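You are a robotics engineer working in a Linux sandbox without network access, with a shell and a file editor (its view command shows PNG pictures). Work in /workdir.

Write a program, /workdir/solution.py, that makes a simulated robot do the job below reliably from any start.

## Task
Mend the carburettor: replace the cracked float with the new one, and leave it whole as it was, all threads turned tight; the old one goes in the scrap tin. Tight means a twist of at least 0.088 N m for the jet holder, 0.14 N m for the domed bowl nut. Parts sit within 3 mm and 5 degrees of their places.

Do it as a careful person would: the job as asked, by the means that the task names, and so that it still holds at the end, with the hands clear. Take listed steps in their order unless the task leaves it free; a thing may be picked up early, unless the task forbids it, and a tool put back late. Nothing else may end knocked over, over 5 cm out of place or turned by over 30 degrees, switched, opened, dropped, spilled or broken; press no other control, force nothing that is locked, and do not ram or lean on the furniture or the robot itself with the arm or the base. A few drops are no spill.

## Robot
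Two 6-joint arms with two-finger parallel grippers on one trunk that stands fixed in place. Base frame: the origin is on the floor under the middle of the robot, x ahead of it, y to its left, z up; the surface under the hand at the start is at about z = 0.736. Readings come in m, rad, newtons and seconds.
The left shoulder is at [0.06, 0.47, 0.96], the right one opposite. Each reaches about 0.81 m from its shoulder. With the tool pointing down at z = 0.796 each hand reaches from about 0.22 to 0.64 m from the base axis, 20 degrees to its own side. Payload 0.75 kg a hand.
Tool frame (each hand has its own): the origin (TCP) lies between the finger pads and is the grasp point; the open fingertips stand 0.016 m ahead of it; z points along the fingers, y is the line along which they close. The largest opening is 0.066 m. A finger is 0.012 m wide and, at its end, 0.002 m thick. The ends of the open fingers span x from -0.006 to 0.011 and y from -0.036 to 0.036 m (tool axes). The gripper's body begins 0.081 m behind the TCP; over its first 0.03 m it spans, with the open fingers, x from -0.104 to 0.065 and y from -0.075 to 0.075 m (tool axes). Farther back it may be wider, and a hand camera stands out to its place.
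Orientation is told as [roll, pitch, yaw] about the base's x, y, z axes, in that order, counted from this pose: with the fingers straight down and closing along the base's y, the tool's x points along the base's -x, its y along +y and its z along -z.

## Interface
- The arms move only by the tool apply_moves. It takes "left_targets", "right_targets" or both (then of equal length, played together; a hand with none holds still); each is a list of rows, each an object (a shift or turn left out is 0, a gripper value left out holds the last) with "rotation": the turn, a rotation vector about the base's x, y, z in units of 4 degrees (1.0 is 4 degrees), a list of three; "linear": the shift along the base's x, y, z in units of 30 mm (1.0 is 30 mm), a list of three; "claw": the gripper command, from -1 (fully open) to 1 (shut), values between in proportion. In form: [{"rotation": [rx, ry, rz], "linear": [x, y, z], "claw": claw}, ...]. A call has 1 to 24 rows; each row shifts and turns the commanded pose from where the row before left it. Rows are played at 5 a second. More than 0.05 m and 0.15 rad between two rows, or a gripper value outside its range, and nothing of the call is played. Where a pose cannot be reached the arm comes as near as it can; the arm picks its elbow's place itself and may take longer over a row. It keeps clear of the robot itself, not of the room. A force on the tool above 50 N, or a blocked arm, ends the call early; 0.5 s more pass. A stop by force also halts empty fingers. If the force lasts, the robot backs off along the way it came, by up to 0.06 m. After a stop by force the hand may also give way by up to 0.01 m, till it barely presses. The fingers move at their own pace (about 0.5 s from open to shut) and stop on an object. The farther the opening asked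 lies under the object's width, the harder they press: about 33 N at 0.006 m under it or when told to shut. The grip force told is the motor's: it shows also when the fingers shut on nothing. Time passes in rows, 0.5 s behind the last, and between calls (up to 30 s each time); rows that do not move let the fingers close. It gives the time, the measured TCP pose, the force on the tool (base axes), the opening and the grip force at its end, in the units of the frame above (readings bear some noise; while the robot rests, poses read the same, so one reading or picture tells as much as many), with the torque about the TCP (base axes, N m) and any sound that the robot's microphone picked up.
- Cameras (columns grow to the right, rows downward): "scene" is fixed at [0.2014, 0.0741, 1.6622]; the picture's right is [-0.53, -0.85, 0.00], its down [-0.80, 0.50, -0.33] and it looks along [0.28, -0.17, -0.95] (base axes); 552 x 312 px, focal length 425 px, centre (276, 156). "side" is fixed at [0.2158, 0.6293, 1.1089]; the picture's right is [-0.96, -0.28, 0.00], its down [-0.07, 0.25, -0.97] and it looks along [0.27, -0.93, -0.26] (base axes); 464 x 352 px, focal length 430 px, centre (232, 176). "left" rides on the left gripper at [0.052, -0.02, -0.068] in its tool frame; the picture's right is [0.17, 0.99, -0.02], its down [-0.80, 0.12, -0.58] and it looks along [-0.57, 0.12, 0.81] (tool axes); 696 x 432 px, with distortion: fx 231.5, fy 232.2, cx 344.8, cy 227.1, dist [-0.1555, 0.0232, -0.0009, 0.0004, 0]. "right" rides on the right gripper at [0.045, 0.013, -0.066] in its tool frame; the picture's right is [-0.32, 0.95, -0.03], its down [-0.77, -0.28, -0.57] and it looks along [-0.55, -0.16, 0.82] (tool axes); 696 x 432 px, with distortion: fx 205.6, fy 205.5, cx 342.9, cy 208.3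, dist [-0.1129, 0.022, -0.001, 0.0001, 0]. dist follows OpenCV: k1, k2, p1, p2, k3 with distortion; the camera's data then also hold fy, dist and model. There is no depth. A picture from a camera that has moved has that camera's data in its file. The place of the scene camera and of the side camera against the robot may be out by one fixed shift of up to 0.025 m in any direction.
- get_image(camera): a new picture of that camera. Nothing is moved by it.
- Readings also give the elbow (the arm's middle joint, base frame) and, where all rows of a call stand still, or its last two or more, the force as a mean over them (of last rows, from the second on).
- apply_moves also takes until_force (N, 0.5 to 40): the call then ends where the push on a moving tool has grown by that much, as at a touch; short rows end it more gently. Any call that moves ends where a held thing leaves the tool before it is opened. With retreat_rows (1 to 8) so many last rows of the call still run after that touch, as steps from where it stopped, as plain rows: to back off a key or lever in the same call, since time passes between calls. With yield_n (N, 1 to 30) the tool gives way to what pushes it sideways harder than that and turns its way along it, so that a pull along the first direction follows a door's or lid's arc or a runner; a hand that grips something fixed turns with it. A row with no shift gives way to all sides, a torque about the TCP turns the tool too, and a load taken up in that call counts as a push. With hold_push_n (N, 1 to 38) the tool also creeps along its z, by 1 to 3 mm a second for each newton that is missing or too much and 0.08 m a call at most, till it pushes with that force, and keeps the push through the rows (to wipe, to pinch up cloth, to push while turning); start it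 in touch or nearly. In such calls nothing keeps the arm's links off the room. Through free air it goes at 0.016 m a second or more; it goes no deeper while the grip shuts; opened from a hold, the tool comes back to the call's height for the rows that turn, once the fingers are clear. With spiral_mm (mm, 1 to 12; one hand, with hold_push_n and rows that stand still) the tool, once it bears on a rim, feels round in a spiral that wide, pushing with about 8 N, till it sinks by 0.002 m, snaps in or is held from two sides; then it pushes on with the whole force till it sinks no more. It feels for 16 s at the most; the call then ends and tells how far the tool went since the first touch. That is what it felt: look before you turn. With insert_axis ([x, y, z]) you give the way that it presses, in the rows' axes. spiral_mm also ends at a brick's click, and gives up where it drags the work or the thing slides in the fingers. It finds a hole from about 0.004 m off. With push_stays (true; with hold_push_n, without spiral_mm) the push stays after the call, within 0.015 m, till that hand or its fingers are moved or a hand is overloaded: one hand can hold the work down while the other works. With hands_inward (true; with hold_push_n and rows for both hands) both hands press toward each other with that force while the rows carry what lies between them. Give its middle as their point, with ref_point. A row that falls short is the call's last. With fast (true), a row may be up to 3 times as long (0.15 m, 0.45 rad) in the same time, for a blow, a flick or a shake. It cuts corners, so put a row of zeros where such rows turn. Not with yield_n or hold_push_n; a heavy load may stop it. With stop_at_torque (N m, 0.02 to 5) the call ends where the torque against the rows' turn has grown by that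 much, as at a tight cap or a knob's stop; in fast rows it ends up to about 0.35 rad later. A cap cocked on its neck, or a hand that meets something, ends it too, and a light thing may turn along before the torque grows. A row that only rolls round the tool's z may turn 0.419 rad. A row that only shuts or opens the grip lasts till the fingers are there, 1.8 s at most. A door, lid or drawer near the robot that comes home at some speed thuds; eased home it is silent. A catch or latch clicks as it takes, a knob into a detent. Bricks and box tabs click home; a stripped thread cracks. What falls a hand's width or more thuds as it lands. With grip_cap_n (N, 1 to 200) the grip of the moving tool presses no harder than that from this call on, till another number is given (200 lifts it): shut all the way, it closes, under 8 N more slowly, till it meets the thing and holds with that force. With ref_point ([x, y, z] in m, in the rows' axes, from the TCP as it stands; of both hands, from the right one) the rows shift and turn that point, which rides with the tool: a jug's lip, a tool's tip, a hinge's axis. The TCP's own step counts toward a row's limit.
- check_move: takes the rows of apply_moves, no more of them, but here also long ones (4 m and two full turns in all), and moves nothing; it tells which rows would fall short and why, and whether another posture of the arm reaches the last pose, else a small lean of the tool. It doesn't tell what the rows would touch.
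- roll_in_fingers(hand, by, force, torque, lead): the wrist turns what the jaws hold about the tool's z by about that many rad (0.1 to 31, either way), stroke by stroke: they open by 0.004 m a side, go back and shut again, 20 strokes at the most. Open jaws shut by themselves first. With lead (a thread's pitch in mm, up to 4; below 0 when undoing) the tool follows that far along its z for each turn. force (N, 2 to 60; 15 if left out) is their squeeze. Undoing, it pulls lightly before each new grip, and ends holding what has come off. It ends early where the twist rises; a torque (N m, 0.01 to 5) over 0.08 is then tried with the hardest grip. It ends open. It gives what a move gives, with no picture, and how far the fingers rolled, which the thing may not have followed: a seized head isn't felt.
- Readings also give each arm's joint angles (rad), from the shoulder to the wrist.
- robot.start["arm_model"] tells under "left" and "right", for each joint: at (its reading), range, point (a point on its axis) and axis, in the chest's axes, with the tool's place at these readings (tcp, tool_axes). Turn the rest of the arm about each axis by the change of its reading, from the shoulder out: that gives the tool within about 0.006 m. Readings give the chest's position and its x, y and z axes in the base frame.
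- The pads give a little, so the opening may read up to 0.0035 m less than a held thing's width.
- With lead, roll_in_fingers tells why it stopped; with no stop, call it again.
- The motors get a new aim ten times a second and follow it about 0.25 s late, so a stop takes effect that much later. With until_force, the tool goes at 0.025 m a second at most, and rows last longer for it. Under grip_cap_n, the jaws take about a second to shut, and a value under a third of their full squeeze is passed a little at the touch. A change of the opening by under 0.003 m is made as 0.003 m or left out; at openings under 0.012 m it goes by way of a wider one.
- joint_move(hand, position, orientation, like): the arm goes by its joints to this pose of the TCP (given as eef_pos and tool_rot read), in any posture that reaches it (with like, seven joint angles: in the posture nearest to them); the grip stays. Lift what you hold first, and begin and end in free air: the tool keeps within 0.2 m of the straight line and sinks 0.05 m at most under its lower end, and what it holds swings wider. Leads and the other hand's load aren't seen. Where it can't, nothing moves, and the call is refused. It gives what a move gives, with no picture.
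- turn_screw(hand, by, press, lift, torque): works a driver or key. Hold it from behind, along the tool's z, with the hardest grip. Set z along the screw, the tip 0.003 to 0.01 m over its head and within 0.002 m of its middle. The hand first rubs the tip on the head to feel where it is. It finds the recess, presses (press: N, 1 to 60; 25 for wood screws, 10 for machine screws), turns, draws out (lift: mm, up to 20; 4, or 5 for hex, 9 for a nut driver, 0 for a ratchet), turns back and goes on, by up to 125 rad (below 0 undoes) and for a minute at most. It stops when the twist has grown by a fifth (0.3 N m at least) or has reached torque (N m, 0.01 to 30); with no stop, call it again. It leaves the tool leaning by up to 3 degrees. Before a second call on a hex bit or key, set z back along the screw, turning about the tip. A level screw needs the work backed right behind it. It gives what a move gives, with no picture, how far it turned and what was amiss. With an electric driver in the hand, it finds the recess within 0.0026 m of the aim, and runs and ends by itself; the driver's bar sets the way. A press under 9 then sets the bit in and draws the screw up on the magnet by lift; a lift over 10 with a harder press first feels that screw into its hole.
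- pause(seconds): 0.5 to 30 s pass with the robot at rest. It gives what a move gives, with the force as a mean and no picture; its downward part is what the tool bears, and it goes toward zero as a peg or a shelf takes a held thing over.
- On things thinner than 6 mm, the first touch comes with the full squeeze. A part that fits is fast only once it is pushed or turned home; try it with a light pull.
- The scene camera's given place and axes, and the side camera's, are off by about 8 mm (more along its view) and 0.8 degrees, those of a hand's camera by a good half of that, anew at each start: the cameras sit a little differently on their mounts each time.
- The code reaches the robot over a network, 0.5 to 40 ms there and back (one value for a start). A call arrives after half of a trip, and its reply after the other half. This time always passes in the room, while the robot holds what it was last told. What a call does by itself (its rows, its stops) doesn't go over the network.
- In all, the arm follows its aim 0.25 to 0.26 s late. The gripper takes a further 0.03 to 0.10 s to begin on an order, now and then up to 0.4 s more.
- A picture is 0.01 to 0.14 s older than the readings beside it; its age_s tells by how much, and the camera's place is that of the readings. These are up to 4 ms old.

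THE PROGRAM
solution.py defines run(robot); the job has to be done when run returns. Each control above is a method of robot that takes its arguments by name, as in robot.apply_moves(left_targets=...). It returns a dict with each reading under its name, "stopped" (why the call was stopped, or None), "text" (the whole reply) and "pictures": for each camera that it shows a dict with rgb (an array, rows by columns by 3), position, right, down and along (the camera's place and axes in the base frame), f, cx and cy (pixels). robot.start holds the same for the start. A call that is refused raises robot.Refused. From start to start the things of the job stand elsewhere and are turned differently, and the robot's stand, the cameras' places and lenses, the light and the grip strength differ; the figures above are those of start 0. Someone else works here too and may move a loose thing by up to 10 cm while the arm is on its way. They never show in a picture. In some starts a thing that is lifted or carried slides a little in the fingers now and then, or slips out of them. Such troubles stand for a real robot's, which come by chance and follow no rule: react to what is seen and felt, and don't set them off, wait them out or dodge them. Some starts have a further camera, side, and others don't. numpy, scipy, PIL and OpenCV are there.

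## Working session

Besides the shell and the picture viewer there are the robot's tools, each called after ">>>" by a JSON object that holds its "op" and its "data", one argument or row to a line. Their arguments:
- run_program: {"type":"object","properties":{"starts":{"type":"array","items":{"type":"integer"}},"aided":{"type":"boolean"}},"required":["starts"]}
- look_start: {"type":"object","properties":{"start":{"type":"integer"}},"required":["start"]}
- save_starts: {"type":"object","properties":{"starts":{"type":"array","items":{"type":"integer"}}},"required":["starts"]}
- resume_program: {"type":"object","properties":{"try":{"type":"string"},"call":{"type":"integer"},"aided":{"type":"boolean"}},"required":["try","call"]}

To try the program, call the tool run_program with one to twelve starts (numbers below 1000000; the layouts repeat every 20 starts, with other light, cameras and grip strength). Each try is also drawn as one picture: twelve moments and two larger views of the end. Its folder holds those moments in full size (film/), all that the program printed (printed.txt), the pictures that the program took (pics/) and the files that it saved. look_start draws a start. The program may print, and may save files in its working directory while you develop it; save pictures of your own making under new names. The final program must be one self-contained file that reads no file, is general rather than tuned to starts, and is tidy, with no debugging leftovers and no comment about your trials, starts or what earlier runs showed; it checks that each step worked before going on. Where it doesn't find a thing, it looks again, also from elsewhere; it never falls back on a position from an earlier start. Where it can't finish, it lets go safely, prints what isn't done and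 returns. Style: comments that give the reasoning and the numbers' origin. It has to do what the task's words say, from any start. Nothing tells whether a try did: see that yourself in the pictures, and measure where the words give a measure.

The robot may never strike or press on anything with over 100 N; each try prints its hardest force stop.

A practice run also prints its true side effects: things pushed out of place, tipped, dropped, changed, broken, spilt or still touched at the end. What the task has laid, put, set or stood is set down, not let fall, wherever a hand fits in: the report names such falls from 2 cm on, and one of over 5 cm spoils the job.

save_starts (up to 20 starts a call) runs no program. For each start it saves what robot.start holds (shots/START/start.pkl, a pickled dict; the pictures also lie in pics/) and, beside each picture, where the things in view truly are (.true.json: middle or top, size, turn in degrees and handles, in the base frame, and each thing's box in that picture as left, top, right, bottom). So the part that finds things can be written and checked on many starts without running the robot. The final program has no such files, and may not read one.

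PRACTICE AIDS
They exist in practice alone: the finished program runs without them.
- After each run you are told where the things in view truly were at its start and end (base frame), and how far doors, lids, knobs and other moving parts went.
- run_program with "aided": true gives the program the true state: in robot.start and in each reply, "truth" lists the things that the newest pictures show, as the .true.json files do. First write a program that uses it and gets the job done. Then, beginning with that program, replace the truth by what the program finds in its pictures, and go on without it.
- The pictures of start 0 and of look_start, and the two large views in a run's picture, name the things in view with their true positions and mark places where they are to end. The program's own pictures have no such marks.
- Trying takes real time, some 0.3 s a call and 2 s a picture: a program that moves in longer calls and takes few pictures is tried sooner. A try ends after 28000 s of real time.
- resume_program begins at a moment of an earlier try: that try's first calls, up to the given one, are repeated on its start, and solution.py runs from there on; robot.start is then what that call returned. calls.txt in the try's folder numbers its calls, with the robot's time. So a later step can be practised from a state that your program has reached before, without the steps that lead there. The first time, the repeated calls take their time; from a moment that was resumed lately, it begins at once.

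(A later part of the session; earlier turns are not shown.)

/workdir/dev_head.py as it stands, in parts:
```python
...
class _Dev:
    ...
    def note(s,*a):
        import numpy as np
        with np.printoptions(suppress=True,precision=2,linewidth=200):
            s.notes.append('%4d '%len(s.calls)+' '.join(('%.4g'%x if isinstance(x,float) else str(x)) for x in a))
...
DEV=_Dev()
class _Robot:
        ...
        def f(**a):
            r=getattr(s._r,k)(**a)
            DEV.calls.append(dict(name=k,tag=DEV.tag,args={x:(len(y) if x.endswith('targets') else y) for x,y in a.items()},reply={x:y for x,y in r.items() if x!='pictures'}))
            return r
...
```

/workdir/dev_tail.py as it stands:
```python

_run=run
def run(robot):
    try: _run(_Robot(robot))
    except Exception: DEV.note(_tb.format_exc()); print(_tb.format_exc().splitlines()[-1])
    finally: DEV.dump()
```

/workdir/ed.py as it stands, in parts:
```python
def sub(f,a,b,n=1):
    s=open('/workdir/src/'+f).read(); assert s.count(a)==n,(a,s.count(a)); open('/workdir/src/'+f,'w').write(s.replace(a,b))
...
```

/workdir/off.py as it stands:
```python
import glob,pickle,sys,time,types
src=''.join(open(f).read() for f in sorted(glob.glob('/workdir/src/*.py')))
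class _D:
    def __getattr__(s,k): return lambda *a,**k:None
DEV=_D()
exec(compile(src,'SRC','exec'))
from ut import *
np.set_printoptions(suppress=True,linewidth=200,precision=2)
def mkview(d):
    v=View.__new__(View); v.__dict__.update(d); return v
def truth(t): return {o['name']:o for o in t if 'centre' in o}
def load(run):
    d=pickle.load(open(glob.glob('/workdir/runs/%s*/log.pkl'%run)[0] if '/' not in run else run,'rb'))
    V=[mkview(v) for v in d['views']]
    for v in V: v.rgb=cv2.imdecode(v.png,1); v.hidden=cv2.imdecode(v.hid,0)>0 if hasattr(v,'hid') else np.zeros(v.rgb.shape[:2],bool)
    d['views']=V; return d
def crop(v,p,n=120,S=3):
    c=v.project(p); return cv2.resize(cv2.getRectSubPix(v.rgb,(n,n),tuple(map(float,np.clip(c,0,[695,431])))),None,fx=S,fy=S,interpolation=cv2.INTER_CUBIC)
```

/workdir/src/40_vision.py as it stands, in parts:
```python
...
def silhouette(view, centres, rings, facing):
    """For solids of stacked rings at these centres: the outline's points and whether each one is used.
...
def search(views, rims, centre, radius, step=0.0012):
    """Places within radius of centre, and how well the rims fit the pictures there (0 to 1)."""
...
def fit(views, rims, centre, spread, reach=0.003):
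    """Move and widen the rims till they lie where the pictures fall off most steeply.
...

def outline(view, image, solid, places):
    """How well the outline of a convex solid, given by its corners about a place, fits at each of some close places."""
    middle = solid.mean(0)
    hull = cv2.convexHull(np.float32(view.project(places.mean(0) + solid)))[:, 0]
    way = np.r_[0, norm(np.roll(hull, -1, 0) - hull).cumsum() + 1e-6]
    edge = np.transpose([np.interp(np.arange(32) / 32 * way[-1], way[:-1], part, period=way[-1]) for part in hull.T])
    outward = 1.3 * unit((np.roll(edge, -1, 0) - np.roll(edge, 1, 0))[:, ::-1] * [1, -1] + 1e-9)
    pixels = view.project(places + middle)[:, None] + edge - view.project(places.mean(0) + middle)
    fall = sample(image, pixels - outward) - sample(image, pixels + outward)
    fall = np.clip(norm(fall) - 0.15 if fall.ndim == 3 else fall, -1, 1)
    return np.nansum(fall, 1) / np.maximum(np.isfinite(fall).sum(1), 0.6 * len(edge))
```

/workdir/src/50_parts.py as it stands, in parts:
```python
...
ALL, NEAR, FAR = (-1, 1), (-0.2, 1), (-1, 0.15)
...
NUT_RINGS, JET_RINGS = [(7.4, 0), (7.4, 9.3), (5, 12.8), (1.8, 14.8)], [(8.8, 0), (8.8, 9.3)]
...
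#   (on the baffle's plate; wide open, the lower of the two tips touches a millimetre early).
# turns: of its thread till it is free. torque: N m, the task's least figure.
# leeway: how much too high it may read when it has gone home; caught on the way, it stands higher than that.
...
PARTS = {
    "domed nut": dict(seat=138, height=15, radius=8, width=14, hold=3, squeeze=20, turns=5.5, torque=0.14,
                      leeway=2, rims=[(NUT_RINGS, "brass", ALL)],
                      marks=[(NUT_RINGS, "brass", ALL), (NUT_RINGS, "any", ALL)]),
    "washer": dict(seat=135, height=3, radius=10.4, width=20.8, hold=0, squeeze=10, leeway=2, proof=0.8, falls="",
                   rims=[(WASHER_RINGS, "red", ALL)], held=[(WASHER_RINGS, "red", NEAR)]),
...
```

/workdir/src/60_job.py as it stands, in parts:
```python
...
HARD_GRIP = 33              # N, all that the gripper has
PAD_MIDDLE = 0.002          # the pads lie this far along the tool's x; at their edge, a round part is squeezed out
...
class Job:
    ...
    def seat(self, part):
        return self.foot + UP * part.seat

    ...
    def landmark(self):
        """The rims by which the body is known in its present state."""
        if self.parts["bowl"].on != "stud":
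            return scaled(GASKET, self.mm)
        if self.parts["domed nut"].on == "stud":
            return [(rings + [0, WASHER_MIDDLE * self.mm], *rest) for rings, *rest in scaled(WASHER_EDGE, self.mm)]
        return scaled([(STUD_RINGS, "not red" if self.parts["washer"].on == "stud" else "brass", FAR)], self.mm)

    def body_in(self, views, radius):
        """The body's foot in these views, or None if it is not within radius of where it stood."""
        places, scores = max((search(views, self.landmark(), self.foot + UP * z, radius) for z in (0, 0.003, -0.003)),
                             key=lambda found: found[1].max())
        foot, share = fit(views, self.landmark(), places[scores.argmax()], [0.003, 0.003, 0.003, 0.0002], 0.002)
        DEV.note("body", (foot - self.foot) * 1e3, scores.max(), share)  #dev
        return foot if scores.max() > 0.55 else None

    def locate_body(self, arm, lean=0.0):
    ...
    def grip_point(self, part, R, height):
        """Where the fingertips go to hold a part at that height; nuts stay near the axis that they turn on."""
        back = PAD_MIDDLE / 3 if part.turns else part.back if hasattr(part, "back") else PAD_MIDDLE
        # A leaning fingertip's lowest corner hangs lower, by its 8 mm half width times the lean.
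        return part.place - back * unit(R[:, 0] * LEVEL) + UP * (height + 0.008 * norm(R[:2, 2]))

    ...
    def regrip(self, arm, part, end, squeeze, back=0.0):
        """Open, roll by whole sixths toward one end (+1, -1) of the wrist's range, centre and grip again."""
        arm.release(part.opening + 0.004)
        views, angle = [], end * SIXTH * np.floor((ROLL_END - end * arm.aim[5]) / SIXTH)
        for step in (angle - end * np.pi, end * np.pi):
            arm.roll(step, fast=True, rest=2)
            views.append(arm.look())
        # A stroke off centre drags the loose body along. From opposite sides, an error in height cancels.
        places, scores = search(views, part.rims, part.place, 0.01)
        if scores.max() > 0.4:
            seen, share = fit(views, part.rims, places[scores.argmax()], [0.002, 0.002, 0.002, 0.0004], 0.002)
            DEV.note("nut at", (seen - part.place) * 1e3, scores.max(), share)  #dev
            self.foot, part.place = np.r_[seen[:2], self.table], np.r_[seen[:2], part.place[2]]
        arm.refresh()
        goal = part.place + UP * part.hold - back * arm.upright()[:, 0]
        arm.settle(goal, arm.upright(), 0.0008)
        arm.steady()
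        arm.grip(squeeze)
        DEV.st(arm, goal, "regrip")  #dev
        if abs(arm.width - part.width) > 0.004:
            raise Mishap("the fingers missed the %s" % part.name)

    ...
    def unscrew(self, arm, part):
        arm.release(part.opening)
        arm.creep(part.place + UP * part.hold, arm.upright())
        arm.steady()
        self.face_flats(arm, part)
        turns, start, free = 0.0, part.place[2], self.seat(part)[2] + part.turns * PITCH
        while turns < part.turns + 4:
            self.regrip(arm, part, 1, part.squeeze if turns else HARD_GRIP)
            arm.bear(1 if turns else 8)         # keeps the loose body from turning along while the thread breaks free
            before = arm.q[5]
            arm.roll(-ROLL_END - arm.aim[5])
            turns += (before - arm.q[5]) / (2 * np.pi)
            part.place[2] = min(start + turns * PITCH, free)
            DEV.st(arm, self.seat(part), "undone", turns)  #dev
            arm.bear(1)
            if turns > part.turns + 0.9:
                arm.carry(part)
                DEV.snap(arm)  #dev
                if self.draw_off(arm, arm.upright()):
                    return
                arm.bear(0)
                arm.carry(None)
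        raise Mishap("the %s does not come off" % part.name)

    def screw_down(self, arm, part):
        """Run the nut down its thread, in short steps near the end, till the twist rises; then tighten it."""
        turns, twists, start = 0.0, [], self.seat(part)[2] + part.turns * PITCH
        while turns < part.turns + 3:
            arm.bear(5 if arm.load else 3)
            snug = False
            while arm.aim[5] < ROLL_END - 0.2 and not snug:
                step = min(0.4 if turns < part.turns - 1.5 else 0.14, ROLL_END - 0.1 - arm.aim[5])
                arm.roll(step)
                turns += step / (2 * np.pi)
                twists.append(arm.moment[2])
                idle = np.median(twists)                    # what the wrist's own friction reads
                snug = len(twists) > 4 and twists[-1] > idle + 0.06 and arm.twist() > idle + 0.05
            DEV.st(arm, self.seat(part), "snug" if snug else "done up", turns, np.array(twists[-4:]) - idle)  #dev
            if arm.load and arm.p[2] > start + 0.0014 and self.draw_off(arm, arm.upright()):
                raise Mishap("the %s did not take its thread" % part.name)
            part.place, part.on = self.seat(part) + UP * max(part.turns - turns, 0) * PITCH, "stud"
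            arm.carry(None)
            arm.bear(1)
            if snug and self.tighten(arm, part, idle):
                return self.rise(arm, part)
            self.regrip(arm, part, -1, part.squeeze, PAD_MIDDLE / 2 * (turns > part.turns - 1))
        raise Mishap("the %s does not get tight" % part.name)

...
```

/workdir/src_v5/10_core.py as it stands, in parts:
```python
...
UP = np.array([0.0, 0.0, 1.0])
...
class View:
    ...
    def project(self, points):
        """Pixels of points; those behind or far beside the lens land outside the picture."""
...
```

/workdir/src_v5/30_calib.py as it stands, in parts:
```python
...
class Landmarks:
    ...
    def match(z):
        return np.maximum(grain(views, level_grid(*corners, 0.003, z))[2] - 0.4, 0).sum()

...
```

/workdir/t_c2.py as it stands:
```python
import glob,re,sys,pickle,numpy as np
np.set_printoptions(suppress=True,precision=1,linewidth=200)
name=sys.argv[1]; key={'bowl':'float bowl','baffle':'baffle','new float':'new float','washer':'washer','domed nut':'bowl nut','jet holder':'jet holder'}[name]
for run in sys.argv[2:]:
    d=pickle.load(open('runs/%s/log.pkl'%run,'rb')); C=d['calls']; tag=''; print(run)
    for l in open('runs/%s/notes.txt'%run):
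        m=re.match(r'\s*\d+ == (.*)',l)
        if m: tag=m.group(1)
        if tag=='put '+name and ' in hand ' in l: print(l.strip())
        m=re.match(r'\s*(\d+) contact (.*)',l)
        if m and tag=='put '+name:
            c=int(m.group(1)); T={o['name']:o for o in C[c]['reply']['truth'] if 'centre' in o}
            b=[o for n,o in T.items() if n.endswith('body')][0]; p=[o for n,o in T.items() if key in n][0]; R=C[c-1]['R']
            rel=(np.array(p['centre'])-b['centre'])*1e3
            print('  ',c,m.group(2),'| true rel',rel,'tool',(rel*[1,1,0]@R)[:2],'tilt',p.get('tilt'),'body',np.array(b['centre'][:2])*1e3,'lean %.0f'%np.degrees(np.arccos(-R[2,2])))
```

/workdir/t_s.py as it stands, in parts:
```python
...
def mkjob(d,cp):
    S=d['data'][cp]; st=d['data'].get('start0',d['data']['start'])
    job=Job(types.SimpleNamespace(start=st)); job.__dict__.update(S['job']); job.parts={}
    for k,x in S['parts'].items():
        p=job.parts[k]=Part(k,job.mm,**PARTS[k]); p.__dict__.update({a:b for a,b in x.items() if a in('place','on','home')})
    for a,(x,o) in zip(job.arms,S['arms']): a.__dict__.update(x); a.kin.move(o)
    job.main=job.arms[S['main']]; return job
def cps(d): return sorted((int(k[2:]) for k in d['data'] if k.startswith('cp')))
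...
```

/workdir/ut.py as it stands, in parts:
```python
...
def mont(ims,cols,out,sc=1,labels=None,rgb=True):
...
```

```bash
cd /workdir && cat > t_n.py <<'E'
from t_s import *
import re
ims=[];lab=[]
for run in sys.argv[1:]:
    d=load(run); job=mkjob(d,'cp%d'%cps(d)[0]); print(run, job.mm)
    L=open('runs/%s/notes.txt'%run).read().splitlines(); off=None
    for l in L:
        if ' nut at ' not in l: continue
        c=int(l.split()[0]); V=[v for v in d['views'] if v.call<=c][-2:]
        name='jet holder' if 'jet' in V[0].tag else 'domed nut'; part=job.parts[name]
        T=truth(d['calls'][c-1]['reply']['truth']); t=np.array([o for n,o in T.items() if ('jet' if 'jet' in name else 'bowl nut') in n][0]['centre'])-UP*part.height/2
        if off is None: off=job.seat(part)-t
        c0=t+off
        places,scores=max((search(V,part.rims,c0+UP*z,0.01) for z in (0,.0015,-.0015,.003,-.003)),key=lambda f:f[1].max())
        seen,share=fit(V,part.rims,places[scores.argmax()],[.002,.002,.002,.0004],.002)
        single=[fit([v],part.rims,c0,[.002,.002,1e-5,.0004],.002)[0]-c0 for v in V]
        print(l[:60].ljust(52),'| z%.1f sc%.2f'%((places[0]-c0)[2]*1e3,scores.max()),(seen-c0)*1e3,'%.2f'%share,'hand',[np.round((v.pt-c0)*1e3,1) for v in V])
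        if run==sys.argv[1] and 1930<c<2210:
            for v in V:
                im=v.rgb.copy()
                for q,col in ((seen,(0,255,0)),):
                    (pts,),_=silhouette(v,q[None],part.rims[0][0],ALL)
                    for px in v.project(pts)[::2]: im[int(round(px[1])),int(round(px[0]))]=col
                w=copy.copy(v); w.rgb=im; ims.append(crop(w,c0+UP*.007,100,3)); lab.append(v.call)
if ims: mont(ims,6,'pics/a.png',labels=lab)
E
python3 t_n.py 031_start200 031_start218 2>&1 | cut -c1-190
```

```text
031_start200 0.000998032672413723
 191 nut at [ 0.28 -0.29  0.49] 0.9419 0.6146        | z1.5 sc0.97 [0.13 0.34 1.28] 0.61 hand [array([-2.8,  1.3,  1.5]), array([-2.8, -0.1,  0.9])]
 207 nut at [ 0.18 -0.09  0.79] 0.9474 0.5833        | z1.5 sc0.95 [0.6  0.28 1.03] 0.58 hand [array([-0.1, -0.2, -0.6]), array([ 0.3, -0.5, -1.6])]
 227 nut at [ 0.15 -0.28  0.67] 0.9518 0.625         | z0.0 sc0.96 [ 0.68 -0.44  0.38] 0.58 hand [array([-0.1,  0.3,  4.5]), array([0.1, 0.3, 4.5])]
 246 nut at [0.22 0.56 0.3 ] 0.9687 0.6146           | z0.0 sc0.94 [ 0.88 -0.08 -0.54] 0.61 hand [array([-0.1, -0.4,  1.8]), array([-0. , -0.4,  1.9])]
 261 nut at [-0.97 -0.06  1.23] 0.929 0.5625         | z0.0 sc0.93 [ 0.15 -0.06  0.37] 0.57 hand [array([-0.2, -0.1,  1.2]), array([-0.8, -1.3,  1.9])]
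 281 nut at [ 0.81 -0.33  0.12] 0.9258 0.5208        | z0.0 sc0.92 [-0.73  0.14  0.48] 0.54 hand [array([0.6, 0.5, 4. ]), array([0.3, 0.6, 4. ])]
 297 nut at [-0.71  0.44  0.65] 0.9578 0.5729        | z1.5 sc0.92 [0.03 0.01 0.86] 0.54 hand [array([-0.4, -0.6,  2.7]), array([ 0.5, -0.4,  2.5])]
 309 nut at [ 0.7  -0.51  0.31] 0.8576 0.625         | z1.5 sc0.89 [0.26 0.15 0.54] 0.49 hand [array([-0.8,  0. ,  2.2]), array([-0.6, -0.7,  0.5])]
 335 nut at [0.03 0.22 1.12] 0.855 0.625             | z0.0 sc0.92 [-0.37  0.26 -0.29] 0.48 hand [array([-0.1, -1.7,  2.3]), array([-0.2, -1.7,  2.4])]
1940 nut at [0.91 0.41 1.58] 0.7753 0.5938           | z0.0 sc0.90 [-0.32  0.89  0.84] 0.62 hand [array([-0.1,  0.6,  3.4]), array([-0.7,  0.7,  2.6])]
1970 nut at [-0.63 -1.38  1.63] 0.717 0.5            | z0.0 sc0.94 [-0.08  0.72 -0.1 ] 0.64 hand [array([ 0.1,  1.4, -0.8]), array([-0.9,  0.6, -4.6])]
2002 nut at [ 2.5   1.57 -0.62] 0.6672 0.5938        | z0.0 sc0.90 [-0.21  0.72  0.22] 0.61 hand [array([-0.3,  1.1, -0.4]), array([-0.2,  1.6, -0.7])]
2046 nut at [-2.25 -0.59  1.85] 0.8371 0.625         | z0.0 sc0.93 [-0.3   0.55  0.31] 0.65 hand [array([0.4, 1.8, 3. ]), array([0.2, 2.1, 3. ])]
2079 nut at [-3.12  0.16 -0.88] 0.752 0.4896         | z0.0 sc0.94 [-0.49  1.02  0.96] 0.66 hand [array([-0.4,  1. ,  0.5]), array([-0.6,  1. , -0.1])]
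2144 nut at [ 1.29 -2.9  -0.63] 0.778 0.5729         | z1.5 sc0.93 [0.34 0.74 0.77] 0.70 hand [array([ 0.3, -1.7,  1.8]), array([ 0.1, -2.6,  1.2])]
2202 nut at [2.51 0.15 2.07] 0.8743 0.6354           | z0.0 sc0.97 [-0.53  0.87  0.06] 0.64 hand [array([-1.2, -0.6,  1.7]), array([-1. , -0.8,  0.9])]
2253 nut at [ 0.34 -0.57  1.36] 0.8868 0.625         | z0.0 sc0.93 [-0.12  0.28  0.35] 0.59 hand [array([ 0.1, -0.2, -0.2]), array([-0.4, -0.6, -0.6])]
2291 nut at [-0.    0.33  1.  ] 0.9949 0.6667        | z0.0 sc0.97 [-0.22  0.66  1.04] 0.66 hand [array([-0.4, -0. ,  0.2]), array([-1.3, -0.5,  0.2])]
031_start218 0.00094014156686329
 205 nut at [ 0.48 -0.02 -0.74] 0.8587 0.7812        | z-1.5 sc0.86 [ 0.35  0.04 -0.9 ] 0.80 hand [array([0.8, 0.8, 1.1]), array([0.4, 0.2, 2.3])]
 223 nut at [-0.68  1.89 -1.47] 0.8196 0.625         | z-1.5 sc0.85 [-0.36  0.75 -1.67] 0.61 hand [array([-1. ,  0.2,  1.3]), array([-1.1,  0.7,  0.5])]
 257 nut at [-0.62  0.54  0.34] 0.8215 0.75          | z0.0 sc0.83 [0.07 0.21 0.83] 0.76 hand [array([ 0. , -0.5,  3.4]), array([-0.2,  0.6,  3.6])]
 275 nut at [-0.58  0.82 -0.73] 0.8327 0.6771        | z0.0 sc0.82 [-0.2  -0.01 -0.77] 0.64 hand [array([-0.7,  0.5,  3.3]), array([-0.2, -0.4,  5.9])]
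 295 nut at [-0.15  0.37 -1.29] 0.8074 0.6771        | z0.0 sc0.83 [-0.48  0.02 -1.15] 0.75 hand [array([ 0.1, -0.9,  1.9]), array([-0.9,  0.6,  1.2])]
 308 nut at [-0.13 -0.04  0.17] 0.7849 0.625         | z-1.5 sc0.77 [-0.61  0.41 -1.46] 0.72 hand [array([ 0.1, -0.1,  1.9]), array([-1. ,  0.2,  2.6])]
 323 nut at [ 0.13 -0.44 -1.49] 0.7472 0.6771        | z-1.5 sc0.74 [-0.59 -0.13 -1.63] 0.66 hand [array([-0.1, -0.7,  1.8]), array([-1.1, -0. ,  0.4])]
 340 nut at [-0.25  0.89 -1.19] 0.7831 0.6771        | z0.0 sc0.76 [ 0.01  0.74 -0.72] 0.62 hand [array([-0.1,  0.9,  3.5]), array([-0.2,  1.2,  3.4])]
 365 nut at [-2.05  4.19 -0.64] 0.6968 0.6667        | z-1.5 sc0.71 [ 0.08  0.19 -1.03] 0.62 hand [array([ 1.7, -1.7,  7.8]), array([ 1.6, -2.2,  7.4])]
```

View /workdir/pics/a.png

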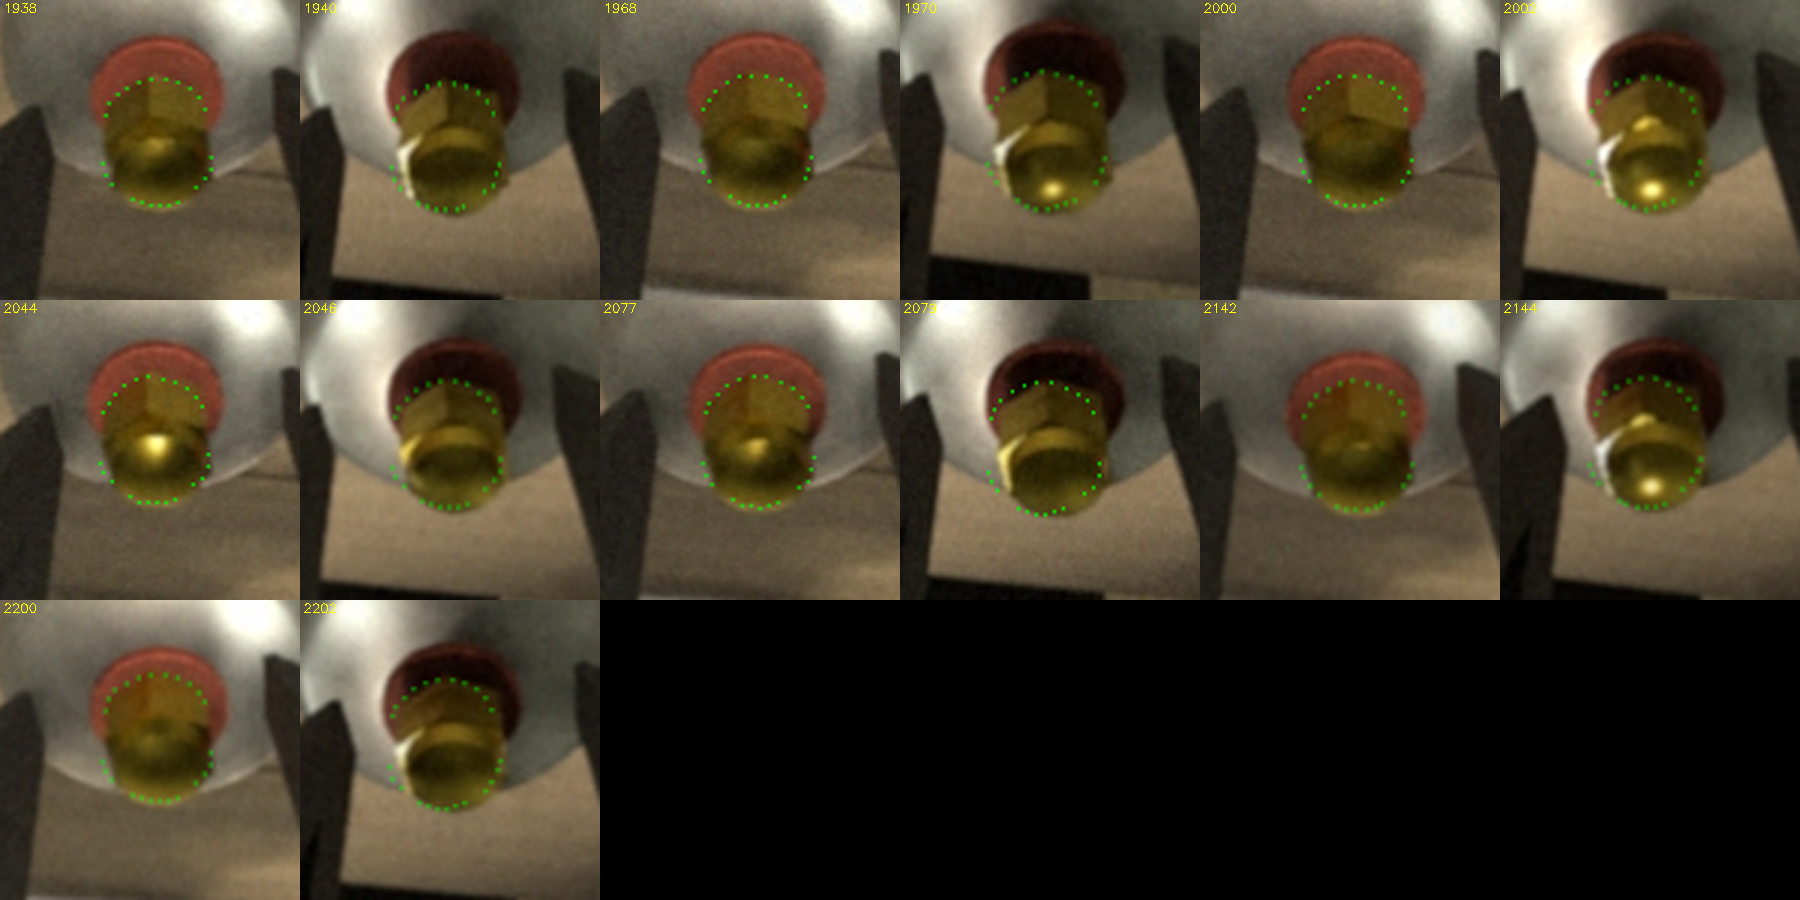

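```bash
cd /workdir && cat > t_turns.py <<'E'
import glob,re,sys
for f in sorted(sum((glob.glob('runs/%s_*/notes.txt'%r) for r in sys.argv[1:]),[])):
    tag='';out={};last=None;sc=0
    for l in open(f):
        m=re.match(r'\s*\d+ == (.*)',l)
        if m: tag=m.group(1)
        w=l.split()
        if len(w)<3: continue
        if w[1]=='scale': sc=w[2]
        if w[1]=='undone': last=float(w[2])
        if w[1]=='drawn' and tag.startswith('take') and ('nut' in tag or 'jet' in tag): out.setdefault(tag[:8],[]).append('%.1f%s'%(last,w[2][0]))
        if w[1]=='snug': out.setdefault(tag[:8],[]).append('%.1f'%float(w[2]))
    print(f[5:18],sc,*['%s:%s'%(k,','.join(v)) for k,v in out.items()],sep='  ')
E
python3 t_turns.py 024 029 031; python3 t_c2.py "jet holder" $(cd runs; ls -d 029_* | grep -v 215) 2>&1 | cut -c1-150 | grep -v '^0'
```

```text
   1987 [ 0. -0.  0.] [0.6 0.3 -0.4] w16.1 F11  | true rel [ 0.  0. 52.] tool [0. 0.] tilt 0 body [418. -59.] lean 1
   1992 [ 0. -0.  0.] [0.7 -0.3 1.1] w16.2 F14  | true rel [ 0.  0. 53.] tool [0. 0.] tilt 0 body [432. -55.] lean 0
   1796 [0. 0. 0.] [-0.0 0.4 -0.2] w16.2 F10  | true rel [ 0.  0. 53.] tool [0. 0.] tilt 0 body [326.  30.] lean 0
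   1562 [ 0. -0.  0.] [0.1 -0.0 0.2] w15.6 F9  | true rel [ 0.  0. 52.] tool [0. 0.] tilt 0 body [319. -75.] lean 0
   1811 [ 0. -0.  0.] [0.2 0.2 1.0] w15.8 F11  | true rel [ 0.  0. 52.] tool [0. 0.] tilt 0 body [370.  12.] lean 0
   1926 [0. 0. 0.] [0.5 -0.1 -0.7] w15.6 F10  | true rel [ 0.  0. 51.] tool [0. 0.] tilt 0 body [383. -22.] lean 0
   1619 [ 0. -0.  0.] [0.3 0.4 -0.6] w15.8 F14  | true rel [ 0. -1. 53.] tool [1.  0.1] tilt 0 body [376.  74.] lean 0
   1744 [ 0. -0.  0.] [-0.4 -0.4 -0.3] w16.0 F7  | true rel [ 0.  0. 52.] tool [0. 0.] tilt 0 body [357. -62.] lean 0
   1777 [0. 0. 0.] [0.2 -0.9 0.3] w15.0 F13  | true rel [ 0.  0. 49.] tool [0. 0.] tilt 0 body [312. 141.] lean 0
   2398 [0. 0. 0.] [0.4 -0.2 -0.8] w15.2 F13  | true rel [ 0.  0. 49.] tool [0. 0.] tilt 0 body [329.   5.] lean 0Traceback (most recent call last):
  File "/workdir/t_turns.py", line 12, in <module>
    if w[1]=='snug': out.setdefault(tag[:8],[]).append('%.1f'%float(w[2]))
                                                              ~~~~~^^^^^^
ValueError: could not convert string to float: 'after'
```

```bash
cd /workdir && sed -i "s/if w\[1\]=='snug': out.setdefault(tag\[:8\],\[\]).append('%.1f'%float(w\[2\]))/if w[1]=='snug': out.setdefault(tag[:8],[]).append('%.1f'%float(w[3] if w[2]=='after' else w[2]))/" t_turns.py && python3 t_turns.py 024 029 031
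```

```text
024_start100/  0  take dom:6.6F,7.5T  take jet:5.0T  put jet :4.2  put dome:7.1
024_start101/  0  take dom:6.6T  take jet:4.9T  put jet :4.2
024_start102/  0  take dom:6.8T  take jet:5.1T
024_start104/  0  take dom:6.7T  take jet:5.1T  put jet :4.8  put dome:5.4
024_start106/  0  take dom:6.7T  take jet:5.0T,5.1T  put jet :2.6,3.3  put dome:5.0
024_start107/  0  take dom:6.7F,7.6T  take jet:5.0T  put jet :4.3  put dome:7.0
024_start109/  0  take dom:6.7T  take jet:5.0T  put jet :4.7
024_start110/  0  take dom:6.7T  take jet:5.0T  put jet :4.0  put dome:5.1
024_start112/  0  take dom:6.6F,7.5T  take jet:5.0T  put jet :4.6
024_start113/  0  take dom:6.6T  take jet:5.1T
024_start117/  0  take dom:6.8T  take jet:5.1T  put jet :4.2
024_start119/  0  take dom:6.7T  take jet:5.0T  put jet :4.3  put dome:5.8
029_start200/  0.9983  take dom:6.6F,7.5T  take jet:5.0T  put jet :4.2  put dome:7.2
029_start201/  1.018  take dom:6.6T  take jet:4.9T  put jet :4.0  put dome:5.4
029_start203/  0.9958  take dom:6.7T  take jet:5.0T  put jet :4.4  put dome:5.4
029_start205/  0.9719  take dom:6.6T  take jet:5.0T  put jet :4.9  put dome:5.4
029_start208/  0.978  take dom:6.6T  take jet:5.0T  put jet :4.4  put dome:6.1
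029_start209/  0.9868  take dom:6.7T  take jet:5.0T
029_start211/  0.9781  take dom:6.7F,7.5T  take jet:5.1T  put jet :3.6  put dome:7.1
029_start214/  0.9856  take dom:6.6T  take jet:5.0T  put jet :4.1  put dome:6.5
029_start216/  0.9936  take dom:6.8T  take jet:5.1T  put jet :4.4  put dome:5.4
029_start217/  0.9381  take dom:6.8T  take jet:5.1T  put jet :4.2  put dome:6.7
029_start218/  0.9408  take dom:6.6F,7.5T,6.7T  take jet:4.9T  put jet :3.9  put dome:7.4
031_start200/  0.998  take dom:6.6F,7.5T  put dome:7.1
031_start201/  1.018  take dom:6.6T  put dome:5.4
031_start217/  0.9414  take dom:6.8T  put dome:6.7
031_start218/  0.9401  take dom:6.6F,7.4T
```

```bash
cd /workdir && cat > t_gx.py <<'E'
import glob,re,sys,pickle,numpy as np
np.set_printoptions(suppress=True,precision=1,linewidth=220)
out={}
for f in sorted(sum((glob.glob('runs/%s_*/notes.txt'%r) for r in sys.argv[1:]),[])):
    try: C=pickle.load(open(f.replace('notes.txt','log.pkl'),'rb'))['calls']
    except Exception: continue
    tag=''
    for l in open(f):
        m=re.match(r'\s*\d+ == (.*)',l)
        if m: tag=m.group(1)
        m=re.match(r'\s*(\d+) (gripped|pre-grip|regrip) \[(.*?)\]',l)
        if m:
            k=C[int(m.group(1))-1]; v=-np.array([float(x) for x in m.group(3).split()])*[1,1,0]
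            out.setdefault((tag,m.group(2)),[]).append((v@k['R'])[0])
for k,v in sorted(out.items()): print(k,len(v),'mean %.1f sd %.1f'%(np.mean(v),np.std(v)),np.sort(v)[[0,1,2,-2,-1]] if len(v)>4 else v)
E
python3 t_gx.py 029 031
```

```text
('pick baffle', 'gripped') 12 mean 1.7 sd 0.8 [-0.3  0.8  1.3  2.4  2.7]
('pick baffle', 'pre-grip') 13 mean -0.2 sd 0.9 [-2.9 -0.7 -0.5  0.6  0.8]
('pick bowl', 'gripped') 12 mean 1.8 sd 0.8 [0.4 0.6 0.8 2.7 2.8]
('pick bowl', 'pre-grip') 12 mean 0.2 sd 0.5 [-0.7 -0.2 -0.2  0.8  1.3]
('pick domed nut', 'gripped') 14 mean 0.3 sd 0.8 [-1.4 -0.7 -0.5  1.4  1.5]
('pick domed nut', 'pre-grip') 14 mean -0.1 sd 0.5 [-1.  -0.8 -0.6  0.6  0.7]
('pick jet holder', 'gripped') 10 mean 0.6 sd 0.5 [-0.3 -0.   0.3  1.1  1.6]
('pick jet holder', 'pre-grip') 10 mean -0.0 sd 0.4 [-0.4 -0.4 -0.4  0.5  0.5]
('pick new float', 'gripped') 11 mean 2.1 sd 0.5 [1.3 1.4 1.6 2.4 3.2]
('pick new float', 'pre-grip') 11 mean 0.1 sd 0.5 [-0.6 -0.4 -0.3  0.9  1.2]
('pick washer', 'gripped') 30 mean 1.6 sd 1.3 [-1.3 -0.6 -0.4  3.5  4. ]
('put domed nut', 'regrip') 103 mean 0.0 sd 0.8 [-1.9 -1.8 -1.6  1.9  2. ]
('put jet holder', 'regrip') 55 mean -0.2 sd 0.7 [-1.6 -1.5 -1.4  0.9  1.2]
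('take baffle', 'gripped') 11 mean 2.1 sd 0.9 [-0.1  1.3  1.7  3.   3.2]
('take baffle', 'pre-grip') 11 mean 0.1 sd 0.8 [-2.  -0.4 -0.3  0.9  1. ]
('take bowl', 'gripped') 11 mean 2.1 sd 0.8 [0.5 0.8 1.7 3.1 3.3]
('take bowl', 'pre-grip') 11 mean -0.0 sd 0.7 [-1.5 -1.  -0.2  0.8  1.3]
('take cracked float', 'gripped') 11 mean 1.9 sd 0.7 [0.7 1.  1.5 2.5 3. ]
('take cracked float', 'pre-grip') 12 mean 0.1 sd 0.5 [-0.6 -0.4 -0.4  0.8  1.2]
('take domed nut', 'regrip') 133 mean 0.0 sd 0.7 [-1.8 -1.6 -1.6  2.   2.2]
('take jet holder', 'regrip') 66 mean 0.1 sd 0.7 [-1.4 -1.3 -1.   1.5  1.6]
('take washer', 'gripped') 39 mean 2.3 sd 1.1 [0.  0.1 0.3 3.9 4.6]
```

```bash
cd /workdir && cp -r src src_v6 && cat > e1.py <<'E'
from ed import *
J='60_job.py'
sub(J,'''        """Where the fingertips go to hold a part at that height; nuts stay near the axis that they turn on."""
        back = PAD_MIDDLE / 3 if part.turns else part.back if hasattr(part, "back") else PAD_MIDDLE
''','''        """Where the fingertips go to hold a part at that height. Nuts stay nearer the axis that they turn on,
        and the thin washer nearer the fingertips' lowest point."""
        back = PAD_MIDDLE * (0.7 if part.turns or not part.hold else 1)
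''')
sub(J,'''        places, scores = max((search(views, self.landmark(), self.foot + UP * z, radius) for z in (0, 0.003, -0.003)),
                             key=lambda found: found[1].max())
        foot, share = fit(views, self.landmark(), places[scores.argmax()], [0.003, 0.003, 0.003, 0.0002], 0.002)
        DEV.note("body", (foot - self.foot) * 1e3, scores.max(), share)  #dev
        return foot if scores.max() > 0.55 else None
''','''        score, foot = pinpoint(views, self.landmark(), self.foot, radius)
        DEV.note("body", (foot - self.foot) * 1e3, score)  #dev
        return foot if score > 0.55 else None
''')
sub(J,'''        places, scores = search(views, part.rims, part.place, 0.01)
        if scores.max() > 0.4:
            seen, share = fit(views, part.rims, places[scores.argmax()], [0.002, 0.002, 0.002, 0.0004], 0.002)
            DEV.note("nut at", (seen - part.place) * 1e3, scores.max(), share)  #dev
''','''        score, seen = pinpoint(views, part.rims, part.place, 0.01)
        DEV.note("nut at", (seen - part.place) * 1e3, score)  #dev
        if score > 0.4:
''')
sub(J,'''            self.regrip(arm, part, 1, part.squeeze if turns else HARD_GRIP)
''','''            self.regrip(arm, part, 1, part.squeeze if turns else HARD_GRIP, PAD_MIDDLE / 2 * (turns > part.turns))
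''')
sub(J,'turns < part.turns - 1.5','turns < part.turns - 1.7')
sub(J,'arm.p[2] > start + 0.0014','arm.p[2] > start + 0.001')
sub(J,'PAD_MIDDLE / 2 * (turns > part.turns - 1))','PAD_MIDDLE / 2 * (turns > part.turns - 1.7))')
sub('40_vision.py','''def outline(view, image, solid, places):''','''def pinpoint(views, rims, centre, radius):
    """Score and place of rims that are seen from several sides, with their height unsure by 3 mm."""
    places, scores = max((search(views, rims, centre + UP * rise, radius) for rise in np.linspace(-0.003, 0.003, 5)),
                         key=lambda found: found[1].max())
    return scores.max(), fit(views, rims, places[scores.argmax()], [0.003, 0.003, 0.003, 0.0003], 0.002)[0]


def outline(view, image, solid, places):''')
sub('50_parts.py','''squeeze=20, turns=5.5, torque=0.14,
                      leeway=2, rims=[(NUT_RINGS, "brass", ALL)],
                      marks=''','''squeeze=20, turns=6.2, torque=0.14,
                      rims=[(NUT_RINGS, "brass", ALL)], marks=''')
sub('50_parts.py','hold=0, squeeze=10,','hold=0, squeeze=20,')
sub('50_parts.py','# turns: of its thread till it is free.','# turns: of its thread till it is free, give or take one.')
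E
python3 e1.py && sed -i 's/places,scores=max((search(V,part.rims,c0+UP\*z,0.01).*/sc,seen=pinpoint(V,part.rims,c0+[.002,-.001,-.002],.01)/; /seen,share=fit/d; /single=/d' t_n.py && sed -i "s/print(l\[:60\].*/print(l[:60].ljust(52),'| sc%.2f'%sc,(seen-c0)*1e3)/" t_n.py && python3 t_n.py 031_start201 031_start217 | cut -c1-120; sed -n 1,60p src/10_core.py; cat x_tip.py resume.py build.py
```

```text
031_start201 0.001017897159499445
 208 nut at [ 0.6  -0.13  0.39] 0.9779 0.6771        | sc0.97 [ 0.69 -0.01  0.75]
 227 nut at [-0.6  -0.23  0.4 ] 0.9804 0.75          | sc0.99 [0.06 0.68 0.29]
 242 nut at [-0.57 -0.17  0.4 ] 0.9587 0.6354        | sc0.96 [ 0.41  0.49 -0.09]
 254 nut at [-0.11 -0.55  0.14] 0.9512 0.6875        | sc0.96 [ 0.34 -0.02  0.75]
 293 nut at [0.47 0.98 0.77] 0.9238 0.5938           | sc0.93 [0.16 0.91 1.15]
 312 nut at [ 0.83 -0.43  0.38] 0.9302 0.6042        | sc0.92 [0.51 0.56 0.59]
 335 nut at [ 0.32 -0.04  0.29] 0.9107 0.5521        | sc0.90 [0.79 0.64 0.3 ]
 348 nut at [-0.43 -0.22  0.37] 0.924 0.5417         | sc0.93 [0.63 0.34 0.92]
1825 nut at [-0.39 -0.88  0.47] 0.897 0.6042         | sc0.89 [-0.23  1.22  1.19]
1852 nut at [-0.05 -0.07  0.06] 0.927 0.6146         | sc0.92 [ 0.67  0.79 -0.14]
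1896 nut at [-0.88 -1.43  0.69] 0.954 0.7083         | sc0.96 [-0.23  0.3   0.59]
1936 nut at [ 0.12 -0.38  0.1 ] 0.9752 0.5625        | sc0.96 [ 0.41 -0.03 -0.12]
1991 nut at [-0.38  0.02  0.48] 0.9281 0.5833        | sc0.96 [ 1.25  0.14 -0.36]
2047 nut at [-0.27 -1.67 -0.26] 0.9746 0.5208        | sc0.95 [0.07 0.2  0.39]
2096 nut at [-2.31  1.04  0.05] 0.9765 0.5938        | sc0.96 [1.02 0.55 0.32]
031_start217 0.000941355511088951
 191 nut at [-0.1   0.13  0.38] 0.9897 0.75          | sc0.99 [-0.23  0.03  0.39]
 209 nut at [ 0.1  -0.24 -0.58] 0.9766 0.7917        | sc0.98 [-0.17 -0.19 -0.39]
 221 nut at [ 0.07  0.1  -0.37] 0.9605 0.7083        | sc0.94 [-0.03 -0.04 -0.53]
 233 nut at [ 0.   -0.16 -0.56] 0.9575 0.7188        | sc0.96 [-0.08 -0.27 -0.05]
 245 nut at [-0.3  -0.07 -0.89] 0.9092 0.6771        | sc0.90 [-0.36 -0.09 -0.39]
 259 nut at [ 0.39  0.52 -1.22] 0.884 0.6667         | sc0.91 [ 0.05  0.21 -0.98]
 281 nut at [-0.24 -0.13 -1.29] 0.877 0.6562         | sc0.87 [-0.16 -0.05 -1.19]
 297 nut at [-0.13  0.03 -1.09] 0.8797 0.6771        | sc0.87 [-0.27  0.12 -1.52]
1737 nut at [ 0.01 -0.34  0.53] 0.9666 0.7083        | sc0.94 [-0.4  -0.71 -0.11]
1775 nut at [0.29 0.11 0.57] 0.9515 0.8021           | sc0.96 [-0.25 -0.58 -0.56]
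1802 nut at [-0.38 -0.07  0.72] 0.9587 0.8542        | sc0.95 [-0.57 -0.74 -0.46]
1833 nut at [0.27 0.19 0.79] 0.9575 0.75             | sc0.97 [-0.39 -0.52 -0.19]
1865 nut at [-0.29  0.09  0.77] 0.9742 0.7083        | sc0.98 [-0.58 -0.38  0.09]
1925 nut at [-0.19  0.16  1.29] 0.9655 0.8021        | sc0.97 [-0.73 -0.21 -0.3 ]
1976 nut at [-0.22  0.11  0.8 ] 0.9734 0.7917        | sc0.98 [-0.04 -0.13 -0.31]
2046 nut at [-1.36  1.05 -0.08] 0.9695 0.8229        | sc0.98 [-0.39 -0.11 -0.14]
import contextlib
import copy
import itertools

import cv2
import numpy as np
from scipy import ndimage
from scipy.linalg import block_diag
from scipy.optimize import least_squares
from scipy.sparse import coo_matrix
from scipy.sparse.csgraph import connected_components
from scipy.spatial.transform import Rotation

UP = np.array([0.0, 0.0, 1.0])
LEVEL = np.array([1.0, 1.0, 0.0])           # keeps the level part of a vector
FINGERS_DOWN = np.diag([-1.0, 1.0, -1.0])   # tool axes at roll = pitch = yaw = 0
MOVING = [0, 1, 3, 4, 5, 6]                 # the third of the seven listed joints is fixed
TIP = 0.014                                 # fingertips ahead of the TCP, as the hand cameras show them
FULL_OPENING = 0.066                        # robot's data
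TABLE_ABOUT = 0.736                         # robot's data; only a first guess, the cameras measure it


class Trouble(Exception):
    """A step that could not be done, even after its retries."""


class Mishap(Trouble):
    """Something went wrong that a fresh look and another try may put right."""


def turn(vector):
    return cv2.Rodrigues(np.asarray(vector, float))[0]


def turn_between(start, end):
    return Rotation.from_matrix(end @ start.T).as_rotvec()


def norm(vector):
    return np.linalg.norm(vector, axis=-1)


def unit(vector):
    return vector / norm(vector)[..., None]


# ---------------------------------------------------------------- geometry

class Kinematics:
    """The chain described by robot.start["arm_model"], in the base frame."""

    def __init__(self, start, side):
        model = start["arm_model"][side]
        chest, chest_axes = np.array(start["chest position"]), np.array(start["chest axes"])
        # The left arm counts its three twisting joints the other way; turned round, both arms work alike.
        self.signs = np.array([-1, 1, 1, -1, 1, -1]) if side == "left" else np.ones(6)
        self.rest = self.signs * np.array(model["at"])[MOVING]
        self.limits = np.array(model["range"])[MOVING]
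        self.points = chest + np.array(model["point"])[MOVING] @ chest_axes
        self.axes = self.signs[:, None] * unit(np.array(model["axis"])[MOVING] @ chest_axes)
TN={'domed nut':'domed bowl nut','jet holder':'jet holder','baffle':'baffle plate','bowl':'float bowl','new float':'float','washer':'washer','cracked float':'cracked float'}
def tr(robot,name):
    T=[o for o in robot.get_image(camera='right').get('truth',[]) if 'centre' in o and o['name'].endswith(TN[name])]
    DEV.note('TRUTH',name,*[(o['centre'],o['yaw'],o['tilt']) for o in T]); return T[0] if T else None
def knock(job,robot,name,heading):
    """practice only: lay an upright part on its side (the baffle falls on its hub)"""
    arm,part=job.main,job.parts[name]; job.look_for(arm,part,0.0); tr(robot,name)
    any_way=np.radians(np.arange(0,360,30))+heading; DEV.mark('knock '+name)
    R=job.slant(arm,part,part.place,any_way,-UP,-UP)[1]; middle=part.place+UP*part.height*(.7 if name=='baffle' else .5); goal=middle+R@[-.003,0,.004]
    job.travel(arm,goal+UP*(part.radius+.02),R,part.opening)
    if not arm.creep(goal,R): arm.bear(0)
    arm.grip(part.squeeze); DEV.st(arm,goal,'gripped',R[2,0]); part.place,axis=middle,UP@arm.R; arm.carry(part); DEV.snap(arm)
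    cost,R,spot=min(((*job.slant(arm,part,s,any_way[::4],axis,-UP),s) for s in job.free_spots(arm,part)[7::20]),key=lambda w:round(w[0],1))
    job.travel(arm,spot+UP*(part.radius+.025),R); arm.creep(spot-.01*UP,R); DEV.st(arm,spot,'down',R[2,0],arm.R@axis); arm.bear(0); DEV.snap(arm)
    part.place=np.r_[arm.p[:2],spot[2]]; arm.release(FULL_OPENING); arm.creep(arm.p+UP*2*part.radius,R,step=.004,limit=8)

def right(job,robot,name):
    arm,part=job.main,job.parts[name]
    for _ in range(4):
        DEV.mark('find '+name); job.track_down(arm,part,0.0,True); tr(robot,name); c=job.stance(arm,part,part.place,0.0)[0]; DEV.note('stance',float(c))
        if part.axis[2]==1 and c<1.5: break
        try: job.stand_up(arm,part)
        except Mishap as e: DEV.note('MISHAP',e); job.back_off(part)
def run(robot):
    job,n0=restore(robot); arm=job.main
    for k,name in enumerate(NAMES):
        try: knock(job,robot,name,0.9*k+.3); right(job,robot,name)
        except Trouble as e:
            DEV.note('TROUBLE',e); arm.release(FULL_OPENING); job.withdraw()
    job.withdraw(); DEV.note('DONE')
NAMES=['baffle','domed nut','jet holder','baffle','new float']
def restore(robot):
    S=_pk.loads(_b64.b64decode(STATE)); robot.start={**S['start'],**robot.start,'pictures':S['start']['pictures']}
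    job=Job(robot); job.__dict__.update(S['job']); r=robot.pause(seconds=.5)
    job.parts={}
    for k,d in S['parts'].items():
        p=job.parts[k]=Part(k,job.mm,**PARTS[k]); p.__dict__.update({x:y for x,y in d.items() if x in('place','on','home')})
    for a,(d,o) in zip(job.arms,S['arms']): a.__dict__.update(d); a.kin.move(o); a.take(r)
    job.main,job.working=job.arms[S['main']],job.arms[S['working']]
    DEV.keep('start0',S['start']); return job,S['n']
def run(robot):
    job,n0=restore(robot)
    for n,step in enumerate(STEPS):
        if n0<=n<globals().get('UPTO',99): DEV.checkpoint(job,n); job.move(*step)
    job.withdraw(); DEV.note('DONE')
import sys,glob,re
mode=sys.argv[1]
files=sorted(glob.glob('/workdir/src/*.py'))
s=''.join(open(f).read()+'\n' for f in files)
if mode=='final':
    s=''.join(l for l in s.splitlines(True) if not l.rstrip().endswith('#dev'))
    s=re.sub(r'\n{4,}','\n\n\n',s).rstrip()+'\n'; assert 'DEV' not in s
else:
    for f in sys.argv[2:]:
        if f.endswith('.py'): s+='\n'+open(f).read(); continue
        import pickle,base64,numpy as np
        run,key=(f.split(':')+['state'])[:2]
        d=pickle.load(open(glob.glob('/workdir/runs/%s*/log.pkl'%run)[0],'rb'))['data']; S=dict(d[key]); st=dict(d.get('start0',d['start']))
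        st['pictures']={k:{**p,'rgb':np.zeros((2,2,3),np.uint8)} for k,p in st['pictures'].items()}; S['start']=st
        s+='\nSTATE=%r\n'%base64.b64encode(pickle.dumps(S))
    s=open('/workdir/dev_head.py').read()+s+open('/workdir/dev_tail.py').read()
compile(s,'s','exec'); open('/workdir/solution.py','w').write(s); print(len(s.splitlines()),'lines')
```

```bash
cd /workdir && python3 build.py dev && df -h /workdir | tail -1 && du -sh runs
```

```text
1807 lines
/dev/vda        252G  8.5G   73G  11% /
6.7G	runs
```

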